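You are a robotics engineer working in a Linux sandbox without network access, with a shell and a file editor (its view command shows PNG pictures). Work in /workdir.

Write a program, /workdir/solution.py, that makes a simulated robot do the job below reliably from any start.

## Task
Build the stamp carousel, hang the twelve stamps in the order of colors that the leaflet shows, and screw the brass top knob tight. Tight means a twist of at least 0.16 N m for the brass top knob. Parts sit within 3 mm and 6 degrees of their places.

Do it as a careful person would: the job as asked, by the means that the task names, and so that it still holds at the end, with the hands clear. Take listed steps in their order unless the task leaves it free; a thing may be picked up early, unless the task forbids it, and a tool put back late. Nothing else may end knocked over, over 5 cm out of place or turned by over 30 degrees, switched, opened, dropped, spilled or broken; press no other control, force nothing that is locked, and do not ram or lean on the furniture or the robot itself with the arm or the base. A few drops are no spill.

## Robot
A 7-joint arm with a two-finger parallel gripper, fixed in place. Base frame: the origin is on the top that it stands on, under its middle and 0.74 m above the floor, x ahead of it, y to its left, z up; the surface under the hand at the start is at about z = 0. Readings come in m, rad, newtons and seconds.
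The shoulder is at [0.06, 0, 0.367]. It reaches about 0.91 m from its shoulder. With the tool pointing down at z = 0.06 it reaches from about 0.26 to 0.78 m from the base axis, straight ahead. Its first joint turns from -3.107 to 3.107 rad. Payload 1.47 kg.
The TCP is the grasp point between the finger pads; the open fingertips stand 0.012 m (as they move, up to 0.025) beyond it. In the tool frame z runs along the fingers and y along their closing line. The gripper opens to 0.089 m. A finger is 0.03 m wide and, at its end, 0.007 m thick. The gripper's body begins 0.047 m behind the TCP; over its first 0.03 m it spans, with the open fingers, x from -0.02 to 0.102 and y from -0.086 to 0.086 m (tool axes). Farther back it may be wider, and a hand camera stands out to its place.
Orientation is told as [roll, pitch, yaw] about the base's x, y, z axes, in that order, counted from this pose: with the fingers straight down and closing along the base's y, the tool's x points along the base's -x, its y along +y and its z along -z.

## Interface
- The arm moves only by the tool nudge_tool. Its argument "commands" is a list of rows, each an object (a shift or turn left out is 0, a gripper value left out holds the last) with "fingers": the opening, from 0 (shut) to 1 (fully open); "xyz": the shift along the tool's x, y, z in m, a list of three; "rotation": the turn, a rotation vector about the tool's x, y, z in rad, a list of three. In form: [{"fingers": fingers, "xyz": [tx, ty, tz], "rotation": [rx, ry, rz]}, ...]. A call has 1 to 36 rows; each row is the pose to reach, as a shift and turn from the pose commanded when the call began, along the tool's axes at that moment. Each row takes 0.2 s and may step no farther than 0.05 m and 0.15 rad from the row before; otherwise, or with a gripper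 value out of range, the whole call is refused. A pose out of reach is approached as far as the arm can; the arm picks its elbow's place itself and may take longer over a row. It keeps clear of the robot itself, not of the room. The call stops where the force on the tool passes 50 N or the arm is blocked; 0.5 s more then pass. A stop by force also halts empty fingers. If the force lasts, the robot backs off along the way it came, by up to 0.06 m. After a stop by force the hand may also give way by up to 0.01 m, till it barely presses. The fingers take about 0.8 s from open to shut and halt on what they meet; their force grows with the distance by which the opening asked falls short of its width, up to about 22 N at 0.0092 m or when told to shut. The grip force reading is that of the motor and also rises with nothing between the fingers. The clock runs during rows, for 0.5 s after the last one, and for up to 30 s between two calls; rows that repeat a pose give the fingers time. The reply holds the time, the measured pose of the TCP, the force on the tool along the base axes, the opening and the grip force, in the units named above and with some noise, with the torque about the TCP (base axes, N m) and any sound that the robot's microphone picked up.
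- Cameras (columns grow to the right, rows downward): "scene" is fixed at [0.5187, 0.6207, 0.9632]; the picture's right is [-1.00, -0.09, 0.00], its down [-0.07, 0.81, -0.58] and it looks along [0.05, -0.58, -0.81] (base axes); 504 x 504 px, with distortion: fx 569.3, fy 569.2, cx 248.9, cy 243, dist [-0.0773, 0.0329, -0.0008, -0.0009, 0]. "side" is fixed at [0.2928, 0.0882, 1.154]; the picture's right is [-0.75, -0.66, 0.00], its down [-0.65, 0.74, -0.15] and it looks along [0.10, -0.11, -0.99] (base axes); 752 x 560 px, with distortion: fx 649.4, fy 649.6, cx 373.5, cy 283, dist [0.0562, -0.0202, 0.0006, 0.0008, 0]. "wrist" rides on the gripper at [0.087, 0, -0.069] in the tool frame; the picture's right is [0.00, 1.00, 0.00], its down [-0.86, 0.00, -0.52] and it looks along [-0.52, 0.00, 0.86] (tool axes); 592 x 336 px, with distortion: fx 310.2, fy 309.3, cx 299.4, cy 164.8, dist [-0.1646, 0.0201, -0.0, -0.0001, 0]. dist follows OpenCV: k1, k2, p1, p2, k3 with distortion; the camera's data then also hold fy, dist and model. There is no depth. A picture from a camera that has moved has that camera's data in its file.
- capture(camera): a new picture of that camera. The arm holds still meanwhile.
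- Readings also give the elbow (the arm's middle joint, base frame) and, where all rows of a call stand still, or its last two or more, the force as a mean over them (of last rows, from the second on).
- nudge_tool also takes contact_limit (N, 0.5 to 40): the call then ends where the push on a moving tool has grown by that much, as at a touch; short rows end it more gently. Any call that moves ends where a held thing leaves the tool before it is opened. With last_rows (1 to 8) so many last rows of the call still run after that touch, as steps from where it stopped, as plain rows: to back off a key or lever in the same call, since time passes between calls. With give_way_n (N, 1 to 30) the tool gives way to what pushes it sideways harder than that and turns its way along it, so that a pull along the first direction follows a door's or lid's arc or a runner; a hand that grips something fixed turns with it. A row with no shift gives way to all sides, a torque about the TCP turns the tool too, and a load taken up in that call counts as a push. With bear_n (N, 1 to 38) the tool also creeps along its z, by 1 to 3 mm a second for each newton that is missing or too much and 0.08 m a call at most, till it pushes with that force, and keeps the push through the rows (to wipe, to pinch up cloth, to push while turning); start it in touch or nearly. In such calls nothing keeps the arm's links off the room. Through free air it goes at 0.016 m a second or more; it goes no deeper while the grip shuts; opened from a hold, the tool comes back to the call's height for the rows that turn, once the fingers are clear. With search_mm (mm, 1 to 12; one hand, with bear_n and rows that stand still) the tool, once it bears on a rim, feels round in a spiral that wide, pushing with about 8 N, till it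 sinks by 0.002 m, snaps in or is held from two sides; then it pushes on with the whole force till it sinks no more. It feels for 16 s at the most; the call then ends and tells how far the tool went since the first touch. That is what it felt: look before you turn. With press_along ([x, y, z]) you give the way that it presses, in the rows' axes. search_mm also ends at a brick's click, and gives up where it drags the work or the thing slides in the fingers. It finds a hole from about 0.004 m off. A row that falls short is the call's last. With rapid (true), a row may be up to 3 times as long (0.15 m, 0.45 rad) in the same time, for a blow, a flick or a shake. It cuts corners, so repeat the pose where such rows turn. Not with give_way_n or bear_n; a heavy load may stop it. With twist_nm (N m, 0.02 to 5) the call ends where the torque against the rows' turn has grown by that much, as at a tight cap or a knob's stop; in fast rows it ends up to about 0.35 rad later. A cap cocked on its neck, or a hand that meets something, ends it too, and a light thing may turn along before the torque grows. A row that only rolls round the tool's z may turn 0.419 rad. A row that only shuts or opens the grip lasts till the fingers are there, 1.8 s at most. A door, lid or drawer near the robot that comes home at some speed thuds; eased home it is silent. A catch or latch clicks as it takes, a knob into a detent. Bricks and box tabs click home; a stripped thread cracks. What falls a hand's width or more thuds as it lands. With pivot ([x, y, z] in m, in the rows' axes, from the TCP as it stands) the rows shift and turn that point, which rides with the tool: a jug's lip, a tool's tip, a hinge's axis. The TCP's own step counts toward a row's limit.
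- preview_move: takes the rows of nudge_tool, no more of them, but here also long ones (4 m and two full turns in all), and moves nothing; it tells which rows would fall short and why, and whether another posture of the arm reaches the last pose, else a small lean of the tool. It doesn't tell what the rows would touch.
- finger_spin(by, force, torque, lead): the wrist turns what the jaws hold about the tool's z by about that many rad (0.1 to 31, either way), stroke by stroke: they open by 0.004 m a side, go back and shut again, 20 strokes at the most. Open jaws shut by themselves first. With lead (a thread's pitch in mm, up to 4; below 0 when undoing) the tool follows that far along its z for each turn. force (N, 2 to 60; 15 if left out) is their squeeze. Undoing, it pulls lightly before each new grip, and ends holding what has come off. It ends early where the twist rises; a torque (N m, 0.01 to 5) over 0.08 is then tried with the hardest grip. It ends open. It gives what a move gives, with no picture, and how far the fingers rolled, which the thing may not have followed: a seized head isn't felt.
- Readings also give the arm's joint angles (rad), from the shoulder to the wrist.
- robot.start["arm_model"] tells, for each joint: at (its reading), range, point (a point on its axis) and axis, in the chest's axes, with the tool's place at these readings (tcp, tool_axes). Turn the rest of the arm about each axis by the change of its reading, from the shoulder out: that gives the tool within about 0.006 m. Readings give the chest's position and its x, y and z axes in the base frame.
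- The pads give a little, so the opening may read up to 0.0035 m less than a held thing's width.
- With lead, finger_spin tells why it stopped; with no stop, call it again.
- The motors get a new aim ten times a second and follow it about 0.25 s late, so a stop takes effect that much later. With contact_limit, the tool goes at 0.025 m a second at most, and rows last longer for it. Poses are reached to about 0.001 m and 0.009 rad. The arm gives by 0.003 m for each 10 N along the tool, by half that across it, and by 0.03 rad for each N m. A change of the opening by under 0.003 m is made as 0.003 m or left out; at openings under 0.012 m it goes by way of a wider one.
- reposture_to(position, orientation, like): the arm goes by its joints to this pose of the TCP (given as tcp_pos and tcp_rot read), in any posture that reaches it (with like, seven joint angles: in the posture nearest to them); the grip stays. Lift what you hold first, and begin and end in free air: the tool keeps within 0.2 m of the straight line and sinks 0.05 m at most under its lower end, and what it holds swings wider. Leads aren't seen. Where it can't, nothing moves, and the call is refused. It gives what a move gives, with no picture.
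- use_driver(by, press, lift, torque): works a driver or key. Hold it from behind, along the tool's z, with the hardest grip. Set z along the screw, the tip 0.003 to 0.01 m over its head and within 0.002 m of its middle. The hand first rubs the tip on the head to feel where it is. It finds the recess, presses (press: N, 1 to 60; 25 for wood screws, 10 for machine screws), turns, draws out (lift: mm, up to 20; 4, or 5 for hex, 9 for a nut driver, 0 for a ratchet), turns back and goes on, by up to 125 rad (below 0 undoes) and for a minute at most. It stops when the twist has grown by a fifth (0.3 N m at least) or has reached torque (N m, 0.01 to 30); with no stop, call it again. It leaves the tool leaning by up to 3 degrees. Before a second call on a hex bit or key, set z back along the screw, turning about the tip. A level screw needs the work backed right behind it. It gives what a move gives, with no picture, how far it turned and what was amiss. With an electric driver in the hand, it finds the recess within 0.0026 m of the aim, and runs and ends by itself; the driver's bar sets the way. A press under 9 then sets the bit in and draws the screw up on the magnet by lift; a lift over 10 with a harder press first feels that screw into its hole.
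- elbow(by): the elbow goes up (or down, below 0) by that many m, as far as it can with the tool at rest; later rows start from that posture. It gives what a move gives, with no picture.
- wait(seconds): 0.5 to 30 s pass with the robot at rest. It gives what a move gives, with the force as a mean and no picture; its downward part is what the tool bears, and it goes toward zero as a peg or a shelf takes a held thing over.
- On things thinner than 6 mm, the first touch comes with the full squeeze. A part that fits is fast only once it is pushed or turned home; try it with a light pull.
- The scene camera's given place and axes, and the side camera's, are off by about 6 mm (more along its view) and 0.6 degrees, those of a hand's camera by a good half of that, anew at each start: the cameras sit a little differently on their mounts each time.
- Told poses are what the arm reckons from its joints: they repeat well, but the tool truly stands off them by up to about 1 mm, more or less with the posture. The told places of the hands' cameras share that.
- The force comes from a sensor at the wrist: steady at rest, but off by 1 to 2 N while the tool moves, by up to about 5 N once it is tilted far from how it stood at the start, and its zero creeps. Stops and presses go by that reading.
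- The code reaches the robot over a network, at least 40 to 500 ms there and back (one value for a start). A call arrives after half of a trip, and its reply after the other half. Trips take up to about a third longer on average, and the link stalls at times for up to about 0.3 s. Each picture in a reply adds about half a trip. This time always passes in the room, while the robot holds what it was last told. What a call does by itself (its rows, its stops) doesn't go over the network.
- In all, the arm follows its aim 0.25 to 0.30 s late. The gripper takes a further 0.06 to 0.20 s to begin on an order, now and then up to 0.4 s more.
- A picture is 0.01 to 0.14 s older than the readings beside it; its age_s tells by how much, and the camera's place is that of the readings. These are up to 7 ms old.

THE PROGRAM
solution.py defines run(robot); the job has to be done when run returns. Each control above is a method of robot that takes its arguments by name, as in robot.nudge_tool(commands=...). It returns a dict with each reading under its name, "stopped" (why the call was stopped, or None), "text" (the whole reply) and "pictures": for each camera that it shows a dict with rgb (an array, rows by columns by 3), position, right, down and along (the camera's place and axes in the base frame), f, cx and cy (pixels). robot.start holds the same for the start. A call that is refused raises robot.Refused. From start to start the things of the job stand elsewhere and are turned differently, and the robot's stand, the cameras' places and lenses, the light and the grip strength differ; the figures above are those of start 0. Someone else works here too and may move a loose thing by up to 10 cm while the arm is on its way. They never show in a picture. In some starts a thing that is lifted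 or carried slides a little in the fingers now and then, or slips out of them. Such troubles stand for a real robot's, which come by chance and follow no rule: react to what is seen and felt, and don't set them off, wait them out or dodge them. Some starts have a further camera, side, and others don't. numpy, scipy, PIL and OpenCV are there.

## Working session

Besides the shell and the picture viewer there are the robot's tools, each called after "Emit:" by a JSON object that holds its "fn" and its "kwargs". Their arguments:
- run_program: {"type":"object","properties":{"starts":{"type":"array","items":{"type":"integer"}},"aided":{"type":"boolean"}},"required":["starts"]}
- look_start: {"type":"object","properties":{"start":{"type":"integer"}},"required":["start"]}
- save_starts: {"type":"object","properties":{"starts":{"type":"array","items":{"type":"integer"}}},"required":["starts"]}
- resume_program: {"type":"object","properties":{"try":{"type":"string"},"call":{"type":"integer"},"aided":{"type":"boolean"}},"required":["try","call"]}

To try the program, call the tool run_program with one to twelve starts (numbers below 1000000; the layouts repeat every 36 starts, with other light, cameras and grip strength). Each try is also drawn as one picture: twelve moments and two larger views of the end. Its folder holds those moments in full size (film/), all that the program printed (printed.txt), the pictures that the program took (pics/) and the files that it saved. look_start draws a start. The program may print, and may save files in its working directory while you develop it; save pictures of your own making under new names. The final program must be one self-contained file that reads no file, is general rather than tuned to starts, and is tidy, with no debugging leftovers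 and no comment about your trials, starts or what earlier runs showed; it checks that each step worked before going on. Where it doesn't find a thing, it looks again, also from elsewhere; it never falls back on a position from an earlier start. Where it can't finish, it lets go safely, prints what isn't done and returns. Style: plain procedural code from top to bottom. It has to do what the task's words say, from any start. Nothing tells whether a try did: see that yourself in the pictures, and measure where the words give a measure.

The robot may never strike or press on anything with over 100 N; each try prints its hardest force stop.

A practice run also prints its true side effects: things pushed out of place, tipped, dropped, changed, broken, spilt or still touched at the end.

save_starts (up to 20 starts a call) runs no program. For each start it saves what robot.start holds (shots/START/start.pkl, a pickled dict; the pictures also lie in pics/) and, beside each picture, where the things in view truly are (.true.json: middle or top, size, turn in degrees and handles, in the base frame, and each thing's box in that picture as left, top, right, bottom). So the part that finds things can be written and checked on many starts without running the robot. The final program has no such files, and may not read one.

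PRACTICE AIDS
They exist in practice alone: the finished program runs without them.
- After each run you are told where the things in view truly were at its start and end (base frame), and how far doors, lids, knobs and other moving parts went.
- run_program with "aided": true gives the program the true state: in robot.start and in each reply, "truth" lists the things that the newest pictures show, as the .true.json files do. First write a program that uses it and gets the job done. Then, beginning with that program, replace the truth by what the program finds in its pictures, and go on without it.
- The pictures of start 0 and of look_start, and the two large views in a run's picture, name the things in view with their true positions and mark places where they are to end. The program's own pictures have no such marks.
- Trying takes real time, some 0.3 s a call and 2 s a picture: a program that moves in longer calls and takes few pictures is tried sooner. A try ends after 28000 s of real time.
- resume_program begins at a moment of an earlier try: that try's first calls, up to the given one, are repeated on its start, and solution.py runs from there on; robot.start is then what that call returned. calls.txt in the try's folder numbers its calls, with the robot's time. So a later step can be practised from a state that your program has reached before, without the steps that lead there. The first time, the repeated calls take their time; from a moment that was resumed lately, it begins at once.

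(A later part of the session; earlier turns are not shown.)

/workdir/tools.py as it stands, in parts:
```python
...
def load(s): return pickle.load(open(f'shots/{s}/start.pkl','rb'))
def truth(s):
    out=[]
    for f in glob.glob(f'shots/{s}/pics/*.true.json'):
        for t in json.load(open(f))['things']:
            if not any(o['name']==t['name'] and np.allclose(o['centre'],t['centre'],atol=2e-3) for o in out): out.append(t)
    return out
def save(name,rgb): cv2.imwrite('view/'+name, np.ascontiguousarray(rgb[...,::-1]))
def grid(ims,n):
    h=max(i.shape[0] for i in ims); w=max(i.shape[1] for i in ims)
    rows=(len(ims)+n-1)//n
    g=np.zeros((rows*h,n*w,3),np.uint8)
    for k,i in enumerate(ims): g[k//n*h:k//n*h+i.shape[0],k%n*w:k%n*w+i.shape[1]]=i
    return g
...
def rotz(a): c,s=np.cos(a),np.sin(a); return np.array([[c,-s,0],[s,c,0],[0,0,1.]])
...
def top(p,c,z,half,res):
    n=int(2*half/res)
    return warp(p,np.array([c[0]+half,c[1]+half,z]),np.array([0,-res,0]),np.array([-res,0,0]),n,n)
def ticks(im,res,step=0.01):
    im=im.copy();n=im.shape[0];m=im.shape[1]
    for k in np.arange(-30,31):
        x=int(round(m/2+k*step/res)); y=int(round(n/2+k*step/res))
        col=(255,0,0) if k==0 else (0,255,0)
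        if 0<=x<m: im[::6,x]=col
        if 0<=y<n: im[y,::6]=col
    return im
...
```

View /workdir/view/a.png

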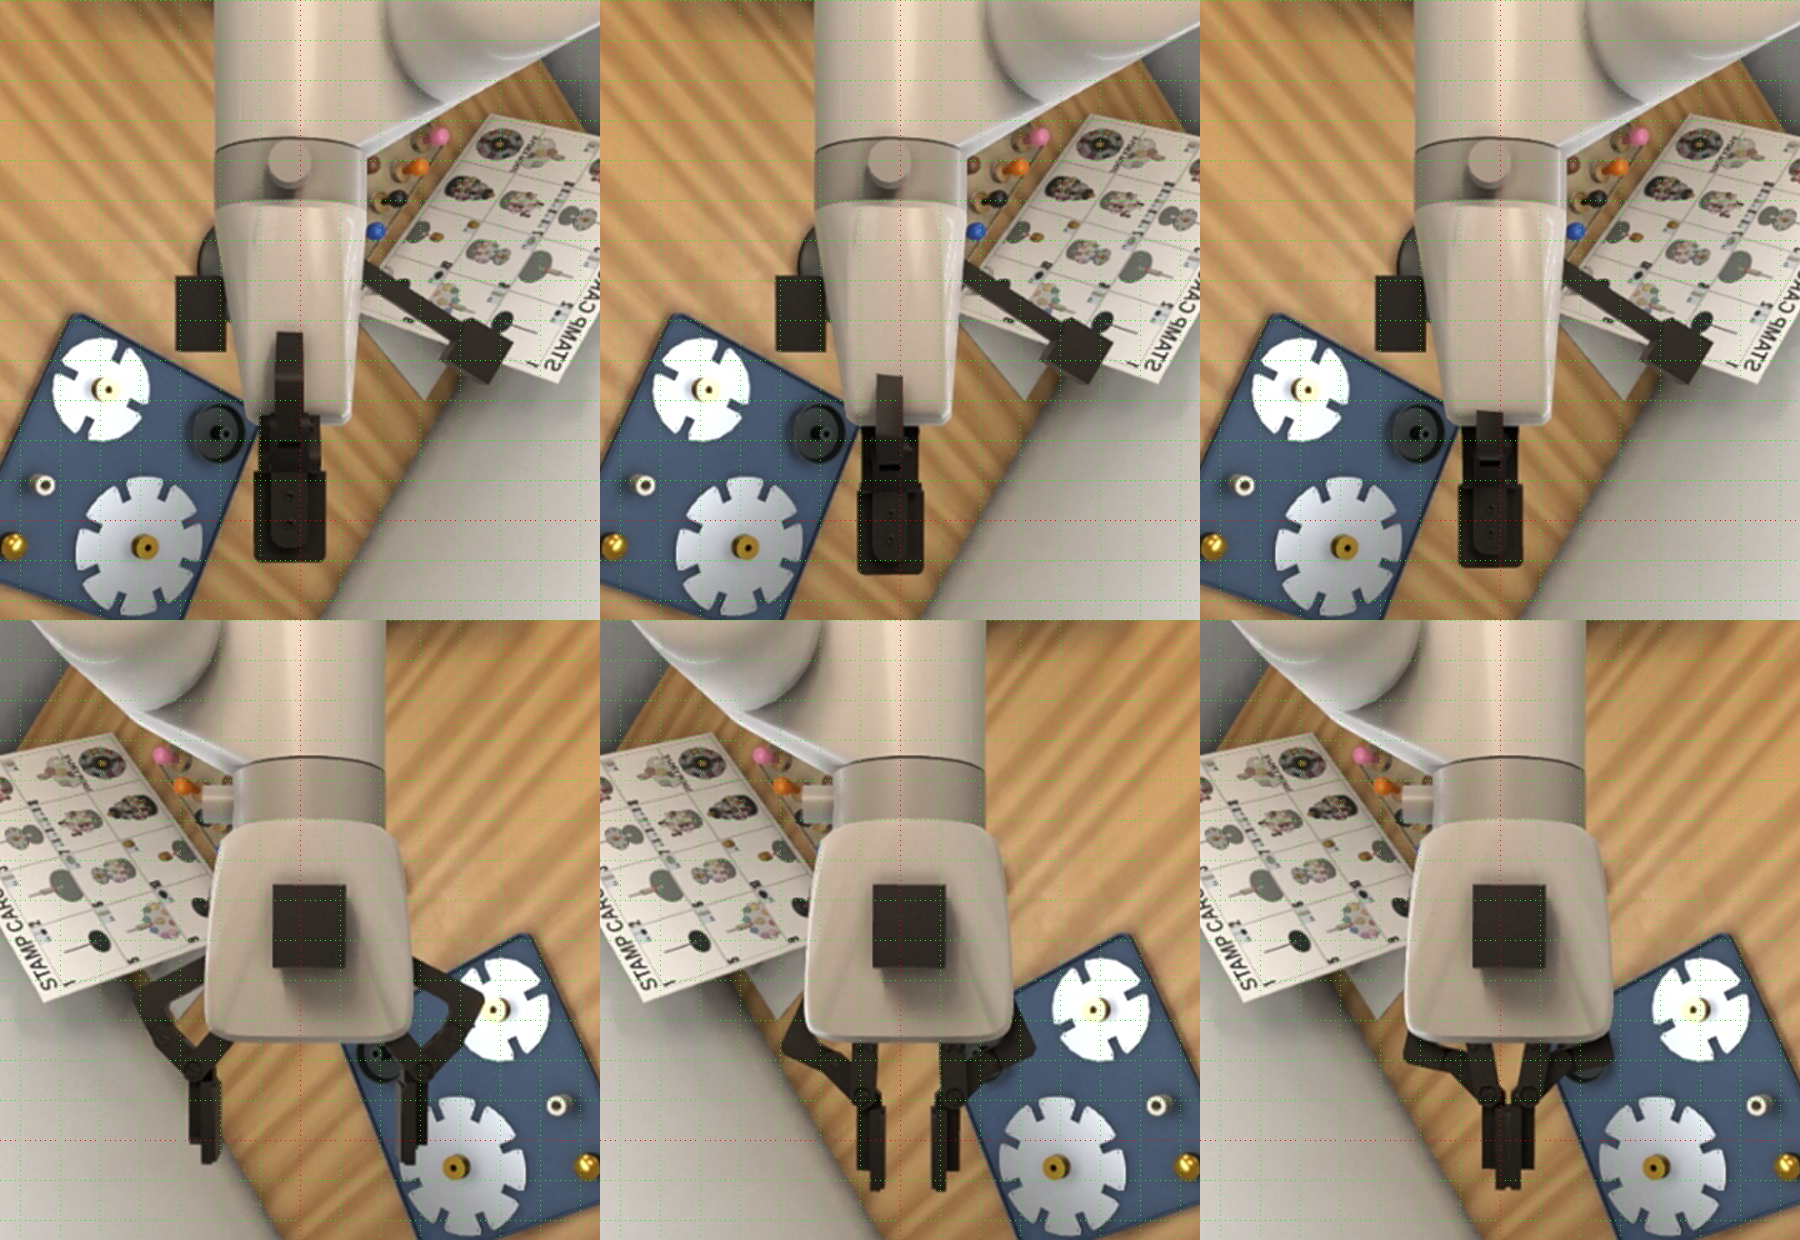

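View /workdir/view/b.png

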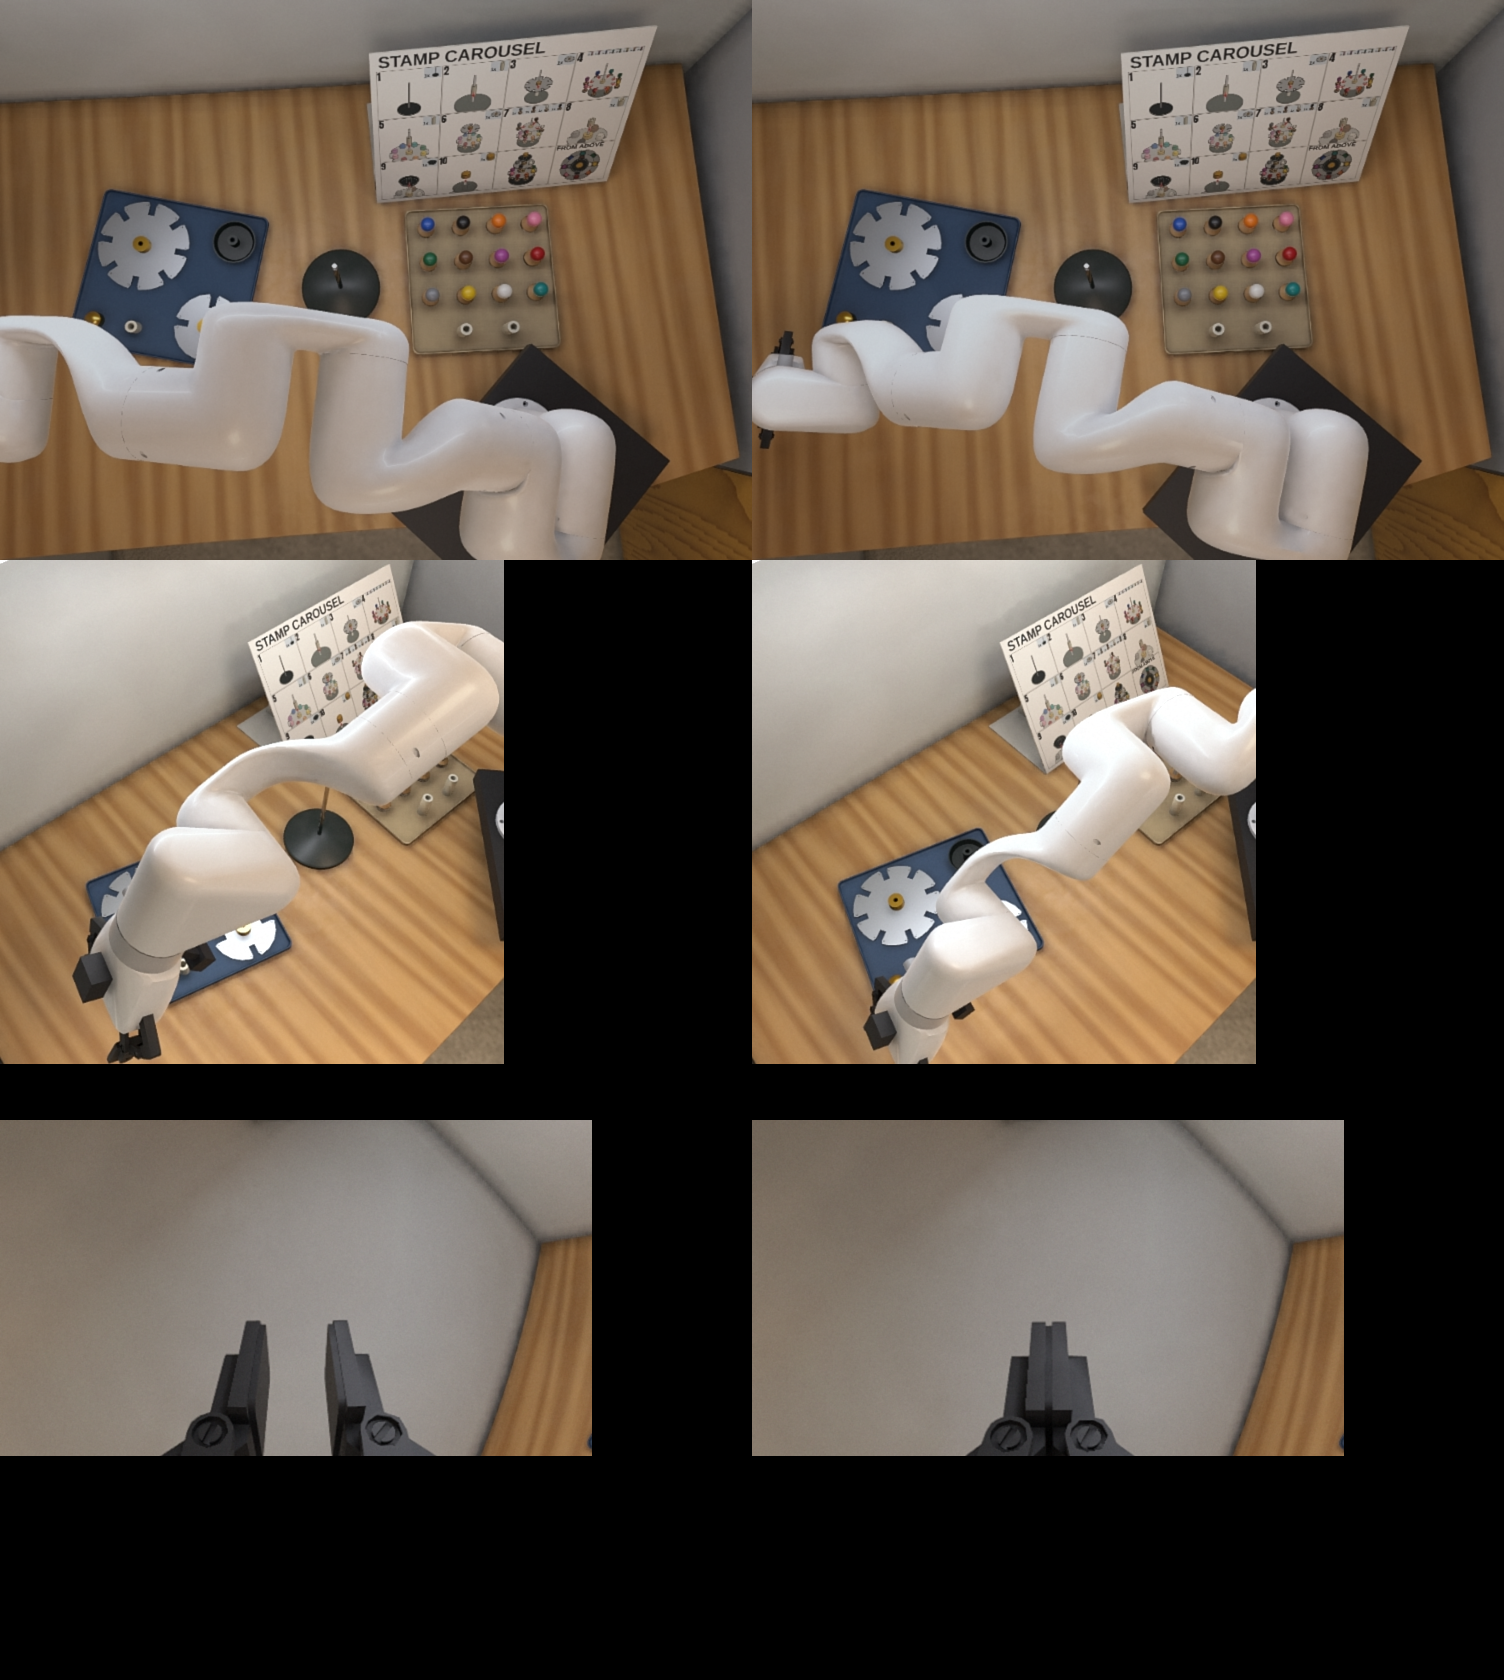

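```bash
cd /workdir; python3 -c "
from tools import *
np.set_printoptions(precision=3,suppress=True,linewidth=200)
for s in range(36):
    g={t['name']:t for t in truth(s)}
    L=np.array(g['large stamp rack']['centre']);R=rotz(np.radians(g['large stamp rack']['yaw']))
    st=np.array(g['carousel stand']['centre'])[:2]-[.06,0]
    out=[]
    for n,o in (('large',(0,0)),('knob',(-.054,-.15)),('short',(.016,-.15)),('dish',(.157,.032)),('small',(.142,-.123))):
        p=(L+R@[*o,0])[:2]-[.06,0];r=np.linalg.norm(p);u=p/r
        out.append('%s r%.3f lat%.2f'%(n,r,u[1]*st[0]-u[0]*st[1]))
    sl=[np.hypot(t['centre'][0]-.06,t['centre'][1]).round(3) for t in truth(s) if t['name']=='long sleeve']
    print(s,' | '.join(out),'stand r%.2f'%np.linalg.norm(st),np.array(sl))
"
```

```text
0 large r0.717 lat0.09 | knob r0.742 lat0.17 | short r0.672 lat0.17 | dish r0.581 lat0.04 | small r0.550 lat0.14 stand r0.38 [0.19  0.181]
1 large r0.797 lat0.14 | knob r0.806 lat0.24 | short r0.737 lat0.23 | dish r0.669 lat0.07 | small r0.622 lat0.19 stand r0.52 [0.273 0.243]
2 large r0.729 lat0.15 | knob r0.711 lat0.23 | short r0.646 lat0.22 | dish r0.624 lat0.07 | small r0.544 lat0.17 stand r0.42 [0.24 0.24]
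3 large r0.749 lat0.13 | knob r0.739 lat0.22 | short r0.673 lat0.20 | dish r0.637 lat0.06 | small r0.566 lat0.16 stand r0.44 [0.223 0.196]
4 large r0.771 lat0.16 | knob r0.789 lat0.25 | short r0.719 lat0.25 | dish r0.639 lat0.10 | small r0.600 lat0.21 stand r0.50 [0.275 0.244]
5 large r0.666 lat0.11 | knob r0.666 lat0.19 | short r0.598 lat0.18 | dish r0.549 lat0.05 | small r0.486 lat0.15 stand r0.35 [0.156 0.146]
6 large r0.793 lat0.08 | knob r0.778 lat0.16 | short r0.713 lat0.15 | dish r0.683 lat0.01 | small r0.609 lat0.10 stand r0.42 [0.214 0.164]
7 large r0.680 lat0.16 | knob r0.694 lat0.24 | short r0.625 lat0.24 | dish r0.553 lat0.09 | small r0.507 lat0.20 stand r0.42 [0.203 0.196]
8 large r0.664 lat0.10 | knob r0.661 lat0.18 | short r0.594 lat0.17 | dish r0.550 lat0.04 | small r0.483 lat0.13 stand r0.34 [0.156 0.146]
9 large r0.689 lat0.12 | knob r0.676 lat0.21 | short r0.610 lat0.19 | dish r0.581 lat0.05 | small r0.505 lat0.15 stand r0.39 [0.156 0.146]
10 large r0.686 lat0.12 | knob r0.699 lat0.21 | short r0.630 lat0.20 | dish r0.559 lat0.06 | small r0.512 lat0.17 stand r0.41 [0.18  0.148]
11 large r0.723 lat0.10 | knob r0.727 lat0.18 | short r0.659 lat0.18 | dish r0.601 lat0.04 | small r0.545 lat0.14 stand r0.41 [0.203 0.178]
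12 large r0.795 lat0.07 | knob r0.804 lat0.17 | short r0.735 lat0.16 | dish r0.668 lat0.00 | small r0.619 lat0.12 stand r0.49 [0.267 0.214]
13 large r0.809 lat0.10 | knob r0.801 lat0.19 | short r0.735 lat0.18 | dish r0.693 lat0.03 | small r0.627 lat0.13 stand r0.49 [0.25  0.209]
14 large r0.708 lat0.08 | knob r0.770 lat0.15 | short r0.701 lat0.16 | dish r0.554 lat0.05 | small r0.572 lat0.15 stand r0.39 [0.18  0.148]
15 large r0.728 lat0.10 | knob r0.732 lat0.19 | short r0.664 lat0.18 | dish r0.605 lat0.03 | small r0.550 lat0.14 stand r0.44 [0.223 0.196]
16 large r0.798 lat0.14 | knob r0.805 lat0.23 | short r0.737 lat0.22 | dish r0.672 lat0.08 | small r0.622 lat0.18 stand r0.48 [0.25  0.209]
17 large r0.819 lat0.10 | knob r0.790 lat0.19 | short r0.727 lat0.18 | dish r0.721 lat0.02 | small r0.632 lat0.11 stand r0.49 [0.25  0.209]
18 large r0.803 lat0.07 | knob r0.804 lat0.16 | short r0.736 lat0.15 | dish r0.681 lat-0.00 | small r0.624 lat0.11 stand r0.50 [0.267 0.214]
19 large r0.825 lat0.14 | knob r0.779 lat0.23 | short r0.720 lat0.21 | dish r0.740 lat0.05 | small r0.637 lat0.14 stand r0.50 [0.275 0.244]
20 large r0.727 lat0.12 | knob r0.715 lat0.21 | short r0.649 lat0.19 | dish r0.616 lat0.05 | small r0.543 lat0.15 stand r0.43 [0.18  0.148]
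21 large r0.757 lat0.14 | knob r0.701 lat0.22 | short r0.644 lat0.20 | dish r0.684 lat0.06 | small r0.570 lat0.13 stand r0.42 [0.223 0.196]
22 large r0.793 lat0.15 | knob r0.773 lat0.24 | short r0.708 lat0.23 | dish r0.688 lat0.07 | small r0.608 lat0.17 stand r0.49 [0.275 0.244]
23 large r0.785 lat0.07 | knob r0.807 lat0.16 | short r0.737 lat0.15 | dish r0.649 lat0.01 | small r0.617 lat0.12 stand r0.46 [0.214 0.164]
24 large r0.671 lat0.08 | knob r0.677 lat0.16 | short r0.609 lat0.15 | dish r0.549 lat0.02 | small r0.494 lat0.12 stand r0.35 [0.156 0.146]
25 large r0.688 lat0.12 | knob r0.711 lat0.21 | short r0.641 lat0.20 | dish r0.554 lat0.06 | small r0.520 lat0.18 stand r0.41 [0.185 0.149]
26 large r0.736 lat0.11 | knob r0.705 lat0.19 | short r0.642 lat0.17 | dish r0.642 lat0.04 | small r0.549 lat0.12 stand r0.38 [0.18  0.148]
27 large r0.822 lat0.11 | knob r0.823 lat0.20 | short r0.755 lat0.19 | dish r0.699 lat0.04 | small r0.643 lat0.14 stand r0.49 [0.253 0.192]
28 large r0.744 lat0.12 | knob r0.742 lat0.21 | short r0.674 lat0.20 | dish r0.627 lat0.05 | small r0.564 lat0.16 stand r0.44 [0.223 0.196]
29 large r0.725 lat0.06 | knob r0.753 lat0.15 | short r0.683 lat0.14 | dish r0.587 lat0.01 | small r0.561 lat0.12 stand r0.40 [0.18  0.148]
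30 large r0.794 lat0.15 | knob r0.834 lat0.23 | short r0.764 lat0.23 | dish r0.649 lat0.10 | small r0.639 lat0.22 stand r0.49 [0.275 0.244]
31 large r0.775 lat0.12 | knob r0.800 lat0.22 | short r0.730 lat0.21 | dish r0.639 lat0.06 | small r0.609 lat0.18 stand r0.50 [0.25  0.209]
32 large r0.691 lat0.17 | knob r0.627 lat0.25 | short r0.573 lat0.22 | dish r0.629 lat0.09 | small r0.506 lat0.15 stand r0.40 [0.203 0.196]
33 large r0.811 lat0.14 | knob r0.789 lat0.22 | short r0.725 lat0.21 | dish r0.706 lat0.06 | small r0.625 lat0.15 stand r0.47 [0.25  0.209]
34 large r0.814 lat0.12 | knob r0.828 lat0.21 | short r0.759 lat0.20 | dish r0.683 lat0.05 | small r0.641 lat0.17 stand r0.52 [0.284 0.233]
35 large r0.652 lat0.14 | knob r0.656 lat0.21 | short r0.587 lat0.21 | dish r0.532 lat0.07 | small r0.473 lat0.17 stand r0.37 [0.156 0.146]
```

```bash
cd /workdir; python3 -c "
from tools import *
ims=[]
for s in (0,3,6,7,24,35,1,12):
    d=load(s)
    for c in ('scene','side'):
        if c in d['pictures']:
            ims.append(ticks(top(d['pictures'][c],(0.05,0),0.10,0.25,0.001),0.001,0.05))
save('a.png',grid(ims,4))
"
```

```text
(no output)
```

View /workdir/view/a.png

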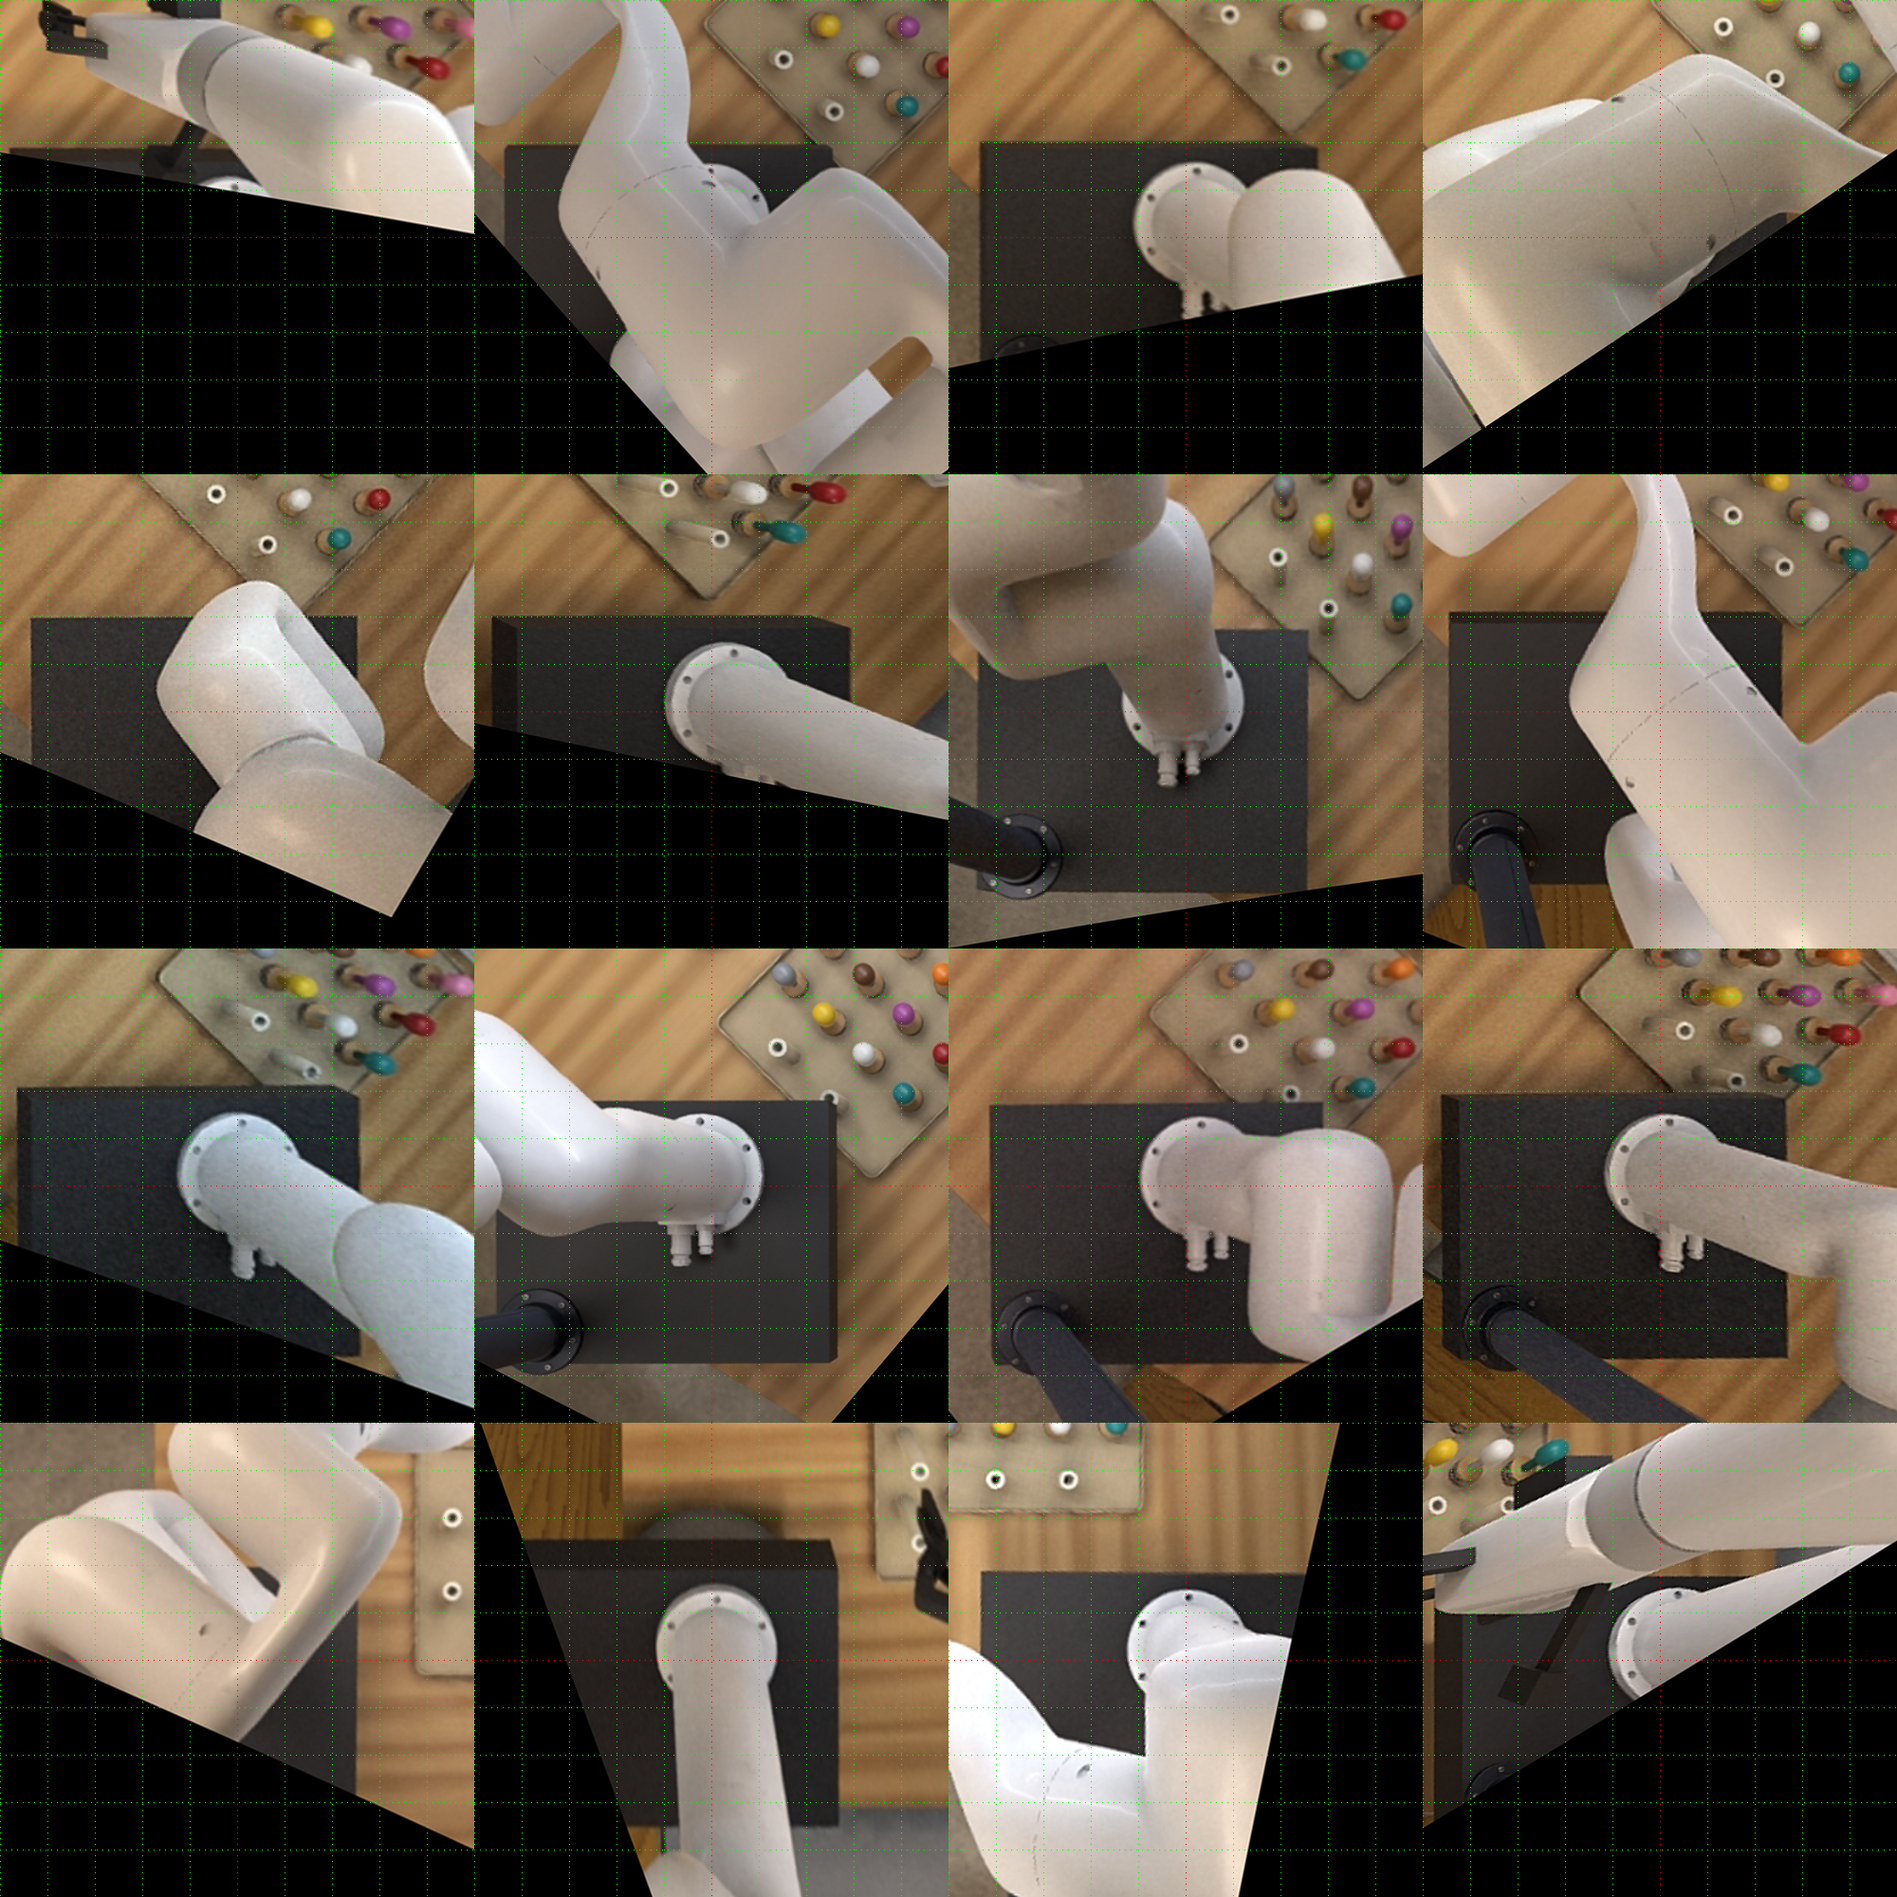

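```bash
cd /workdir; cat > dev/base.py <<'E'
import numpy as np, cv2, pickle
from scipy.spatial.transform import Rotation as Rot
np.set_printoptions(precision=4,suppress=True,linewidth=200)
R0=np.diag([-1.,1,-1]); AX=np.array([.06,0,0]); D=np.radians
S={}
def rz(a): return Rot.from_rotvec([0,0,a]).as_matrix()
def ori(yaw,lean=0.):
    return rz(yaw)@Rot.from_rotvec([0,-lean,0]).as_matrix()@R0
def azi(P): return np.arctan2(P[1],P[0]-.06)
def note(r,reset=False):
    S['r']=r; S['P']=np.array(r['tcp_pos']); S['R']=Rot.from_euler('xyz',r['tcp_rot']).as_matrix()@R0
    if reset or r['stopped']: S['Pc']=S['P'].copy(); S['Rc']=S['R'].copy()
    return r
def extra(r):
    return [l for l in r['text'].split('\n') if l.split(':')[0] not in ('time','tcp_pos','tcp_rot','contact_force','moment','gripper_width','gripper_force','joint angles','elbow','chest position','chest axes',"joints allow a turn about the tool's z of")]
def show(tag,r):
    print(tag,'P',S['P'],'e',(S['P']-S['Pc'])*1e3,Rot.from_matrix(S['R']@S['Rc'].T).as_rotvec(),'F',r['contact_force'],'M',r['moment'],'w',r['gripper_width'],r['gripper_force'],'t',r['time'],'q',r['joint angles'],extra(r))
def path(robot,poses,f=None,tag='go',**kw):
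    while poses:
        now,poses=poses[:20],poses[20:]
        rows=[dict(xyz=list(map(float,S['Rc'].T@(P-S['Pc']))),rotation=list(map(float,Rot.from_matrix(S['Rc'].T@R).as_rotvec()))) for P,R in now]
        if f is not None:
            for r in rows: r['fingers']=float(f)
        r=robot.nudge_tool(commands=rows,**kw); S['Pc'],S['Rc']=now[-1]
        note(r); show(tag,r)
        if r['stopped']: break
    return r
def go(robot,P,R=None,f=None,step=0.03,astep=0.12,hold=0,**kw):
    R=S['Rc'] if R is None else R; P=np.array(P,float)
    d=P-S['Pc']; w=Rot.from_matrix(R@S['Rc'].T).as_rotvec()
    n=max(1,int(np.ceil(max(np.linalg.norm(d)/step,np.linalg.norm(w)/astep))))
    return path(robot,[(S['Pc']+d*k/n,Rot.from_rotvec(w*k/n).as_matrix()@S['Rc']) for k in list(range(1,n+1))+[n]*hold],f,**kw)
def grip(robot,f):
    r=note(robot.nudge_tool(commands=[dict(fingers=float(f))])); show('grip',r); return r
def snap(robot,name,cam='wrist'):
    r=robot.capture(camera=cam); p=dict(r['pictures'][cam])
    p['P']=S['P']; p['R']=S['R']; p['w']=S['r']['gripper_width']; p['truth']=r.get('truth')
    pickle.dump(p,open(name+'.pkl','wb'))
    return p
def at(X,R,G): return np.array(X)-R@np.array(G)
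E
cp dev/base.py solution.py; cat >> solution.py <<'E'
def run(robot):
    note(robot.start,True)
    go(robot,S['P']+[0,0,0.08])
    go(robot,[0.3,0.05,0.33],ori(D(-70),0.2))
    for k in range(3):
        go(robot,S['Pc']); p=robot.capture(camera='wrist'); print(p.keys(),{k:v for k,v in p['pictures']['wrist'].items() if k!='rgb'})
    for d in ([.001,0,0],[.001,0,0],[-.001,0,0],[-.0005,0,0],[0,.0005,0],[0,.0005,0],[0,-.001,0]): go(robot,S['Pc']+d)
    rod=np.array([0.441,-0.002,0.229])
    R=ori(D(-135.8),D(35)); G=[-0.003,0,0.008]
    X=np.array([0.229,-0.086,0.040])
    go(robot,at(X+[0,0,0.25],R,G),R,f=0.45)
    go(robot,at(X+[0,0,0.05],R,G),R); snap(robot,'s_above')
    go(robot,at(X,R,G),R,step=0.015); snap(robot,'s_open')
    grip(robot,0); snap(robot,'s_shut')
    go(robot,at(X+[0,0,0.25],R,G),R); snap(robot,'s_up')
    R=ori(D(-90),D(35))
    go(robot,at(rod+[0,0,0.036+0.02],R,G),R); snap(robot,'s_rod')
    go(robot,at(rod+[0,0,0.036+0.004],R,G),R); snap(robot,'s_rod2'); snap(robot,'s_rod2s','scene')
    r=go(robot,at(rod+[0,0,0.036-0.03],R,G),R,step=0.004,contact_limit=4)
    snap(robot,'s_in')
    if r['stopped']:
        r=note(robot.nudge_tool(commands=[{}],bear_n=8,search_mm=5,press_along=list(map(float,S['Rc'].T@[0,0,-1]))),True); show('search',r)
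    r=go(robot,[*S['Pc'][:2],0.05],R,step=0.005,contact_limit=5); snap(robot,'s_down'); snap(robot,'s_downs','scene')
    grip(robot,0.45)
    go(robot,S['Pc']+rz(D(-90))@[-0.05,0,0.02]); go(robot,S['Pc']+[0,0,0.22])
    X=np.array([0.756,0.172,0.007+0.0015+0.004]); R=ori(azi(X)-0.3,D(35)); G=[0.008,0,0.025]
    go(robot,at(X+[-0.08,0.05,0.28],R,G),R,f=0.55)
    go(robot,at(X+[0,0,0.05],R,G),R); snap(robot,'r_above'); snap(robot,'r_aboves','scene')
    go(robot,at(X+[0,0,-0.005],R,G),R,step=0.004,contact_limit=3)
    go(robot,S['Pc']+[0,0,0.002]); snap(robot,'r_open')
    grip(robot,0); snap(robot,'r_shut')
    go(robot,S['Pc']+[0,0,0.05],step=0.015); snap(robot,'r_up'); show('w',note(robot.wait(seconds=1)))
    go(robot,at(X+[-0.08,0.05,0.26],R,G),R)
    R=ori(D(-90),D(35))
    go(robot,at(rod+[0,0,0.0085+0.03],R,G),R); snap(robot,'r_rod')
    go(robot,at(rod+[0,0,0.0085+0.004],R,G),R); snap(robot,'r_rod2'); snap(robot,'r_rod2s','scene')
    r=go(robot,at(rod+[0,0,0.0085-0.03],R,G),R,step=0.004,contact_limit=4)
    snap(robot,'r_in')
    if r['stopped']:
        r=note(robot.nudge_tool(commands=[{}],bear_n=8,search_mm=5,press_along=list(map(float,S['Rc'].T@[0,0,-1]))),True); show('search',r)
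    r=go(robot,[*S['Pc'][:2],0.08],R,step=0.005,contact_limit=5); snap(robot,'r_down'); snap(robot,'r_downs','scene')
    grip(robot,0.55)
    go(robot,S['Pc']+rz(D(-90))@[-0.05,0,0.02]); snap(robot,'r_done'); go(robot,S['Pc']+[0,0,0.1])
E
```

```text
(no output)
```

Emit:
{"fn": "run_program", "kwargs": {"starts": [0], "aided": true}}

```text
start 0: the program ran to its end; ended at 89 s after 66 calls; force stops 0; side effects: none; picture: runs/006_start0/film.png
truly, at the start (base frame, m): carousel stand middle [0.441, -0.002, 0.115], turned -99.0 degrees; long sleeve middle [0.229, -0.086, 0.029], turned -136.0 degrees; large stamp rack middle [0.756, 0.172, 0.014], turned -149.0 degrees; red stamp middle [0.22, -0.268, 0.032], turned -136.0 degrees; orange stamp middle [0.308, -0.269, 0.032], turned -136.0 degrees; yellow stamp middle [0.266, -0.137, 0.032], turned -136.0 degrees; green stamp middle [0.354, -0.138, 0.032], turned -136.0 degrees; teal stamp middle [0.177, -0.223, 0.032], turned -136.0 degrees; blue stamp middle [0.397, -0.182, 0.032], turned -136.0 degrees; purple stamp middle [0.265, -0.224, 0.032], turned -136.0 degrees; pink stamp middle [0.264, -0.312, 0.032], turned -136.0 degrees; long sleeve middle [0.172, -0.142, 0.029], turned -136.0 degrees; small stamp rack middle [0.571, 0.204, 0.014], turned -149.0 degrees; black stamp middle [0.352, -0.226, 0.032], turned -136.0 degrees; white stamp middle [0.221, -0.18, 0.032], turned -136.0 degrees; brown stamp middle [0.309, -0.181, 0.032], turned -136.0 degrees
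truly, at the end (base frame, m): carousel stand middle [0.441, -0.002, 0.115], turned -99.0 degrees; long sleeve middle [0.441, -0.002, 0.047], turned -90.0 degrees; large stamp rack middle [0.441, -0.003, 0.082], turned 124.0 degrees; red stamp middle [0.22, -0.268, 0.032], turned -136.0 degrees; orange stamp middle [0.308, -0.269, 0.032], turned -136.0 degrees; yellow stamp middle [0.266, -0.137, 0.032], turned -136.0 degrees; green stamp middle [0.354, -0.138, 0.032], turned -136.0 degrees; teal stamp middle [0.177, -0.223, 0.032], turned -136.0 degrees; blue stamp middle [0.397, -0.182, 0.032], turned -136.0 degrees; purple stamp middle [0.265, -0.224, 0.032], turned -136.0 degrees; pink stamp middle [0.264, -0.312, 0.032], turned -136.0 degrees; long sleeve middle [0.172, -0.142, 0.029], turned -136.0 degrees; small stamp rack middle [0.571, 0.204, 0.014], turned -149.0 degrees; black stamp middle [0.352, -0.226, 0.032], turned -136.0 degrees; white stamp middle [0.221, -0.18, 0.032], turned -136.0 degrees; brown stamp middle [0.309, -0.181, 0.032], turned -136.0 degrees
11, 1.059, -0.026, 1.447, -1.264, 0.127, -1.656] ['mean force: [-0.06, -0.17, -0.11]']
go P [0.7476 0.1735 0.087 ] e [-0.6 -0.5 -0.4] [0.0018 0.0019 0.0011] F [0.1, -0.4, -2.8] M [0.04, 0.01, 0.05] w 0.028 21.8 t 58.1 q [0.157, 0.932, 0.056, 1.539, -1.196, 0.185, -1.772] []
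w P [0.7478 0.1735 0.0875] e [-0.4 -0.5  0.1] [0. 0. 0.] F [0.0, -0.4, -2.7] M [0.04, 0.0, 0.04] w 0.028 21.8 t 59.9 q [0.159, 0.93, 0.056, 1.539, -1.194, 0.187, -1.772] ['mean force: [-0.09, -0.25, -2.71]']
go P [0.6687 0.222  0.2975] e [ 0.4732 -0.4492 -0.0674] [ 0.0002  0.0039 -0.0033] F [0.3, -0.3, -2.5] M [0.03, 0.03, 0.03] w 0.028 21.9 t 62.2 q [0.061, 0.354, 0.351, 1.887, -0.834, 0.487, -2.056] []
go P [0.4402 0.0053 0.2937] e [-0.8    -0.4862  1.1326] [-0.0001 -0.0025  0.0035] F [0.2, 0.3, -2.5] M [-0.02, 0.01, -0.01] w 0.028 22.5 t 65.4 q [0.098, -0.129, 0.227, 2.339, -0.592, 1.204, -0.958] []
go P [0.4414 0.0065 0.2681] e [0.4    0.7138 1.5326] [-0.0071  0.0016 -0.0014] F [0.0, 0.0, -2.8] M [0.01, 0.0, 0.01] w 0.028 21.5 t 66.3 q [0.096, -0.072, 0.23, 2.356, -0.621, 1.161, -0.902] []
go P [0.441  0.0059 0.261 ] e [0. 0. 0.] [0. 0. 0.] F [0.6, 0.4, -2.6] M [0.04, -0.02, 0.02] w 0.028 21.8 t 67.9 q [0.094, -0.061, 0.229, 2.367, -0.63, 1.145, -0.89] ["stopped in row 3: the force on the tool changed by as much as was asked; the commanded pose now lies on the row's line, as far along as the tool got"]
search P [0.4418 0.0067 0.1826] e [0. 0. 0.] [0. 0. 0.] F [3.6, 0.7, -1.6] M [0.0, -0.12, 0.05] w 0.028 21.9 t 80.7 q [0.089, 0.12, 0.216, 2.409, -0.759, 0.984, -0.71] ['mean force: [3.35, 0.55, -1.59]']
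go P [0.442  0.0064 0.1054] e [0. 0. 0.] [0. 0. 0.] F [1.6, 0.7, -2.5] M [0.01, -0.02, 0.01] w 0.028 22.1 t 84.8 q [0.101, 0.339, 0.171, 2.388, -0.918, 0.852, -0.531] ["stopped in row 18: the force on the tool changed by as much as was asked; the commanded pose now lies on the row's line, as far along as the tool got"]
grip P [0.4408 0.0063 0.1054] e [-1.2 -0.1  0. ] [0. 0. 0.] F [-0.1, -0.1, -0.1] M [0.0, -0.01, 0.02] w 0.0484 0.0 t 86.3 q [0.101, 0.337, 0.171, 2.391, -0.918, 0.852, -0.531] ['mean force: [0.25, 0.08, -0.63]']
go P [0.4409 0.0569 0.125 ] e [-1.1  0.5 -0.4] [0. 0. 0.] F [0.0, -0.1, -0.2] M [-0.02, 0.0, 0.02] w 0.0484 0.1 t 87.4 q [0.168, 0.323, 0.243, 2.332, -0.805, 0.955, -0.532] []
go P [0.4404 0.0559 0.2252] e [-1.6 -0.5 -0.2] [ 0.003  0.    -0.   ] F [-0.1, -0.2, -0.2] M [0.0, -0.01, 0.02] w 0.0484 0.0 t 88.9 q [0.152, 0.065, 0.283, 2.325, -0.628, 1.129, -0.75] []
```

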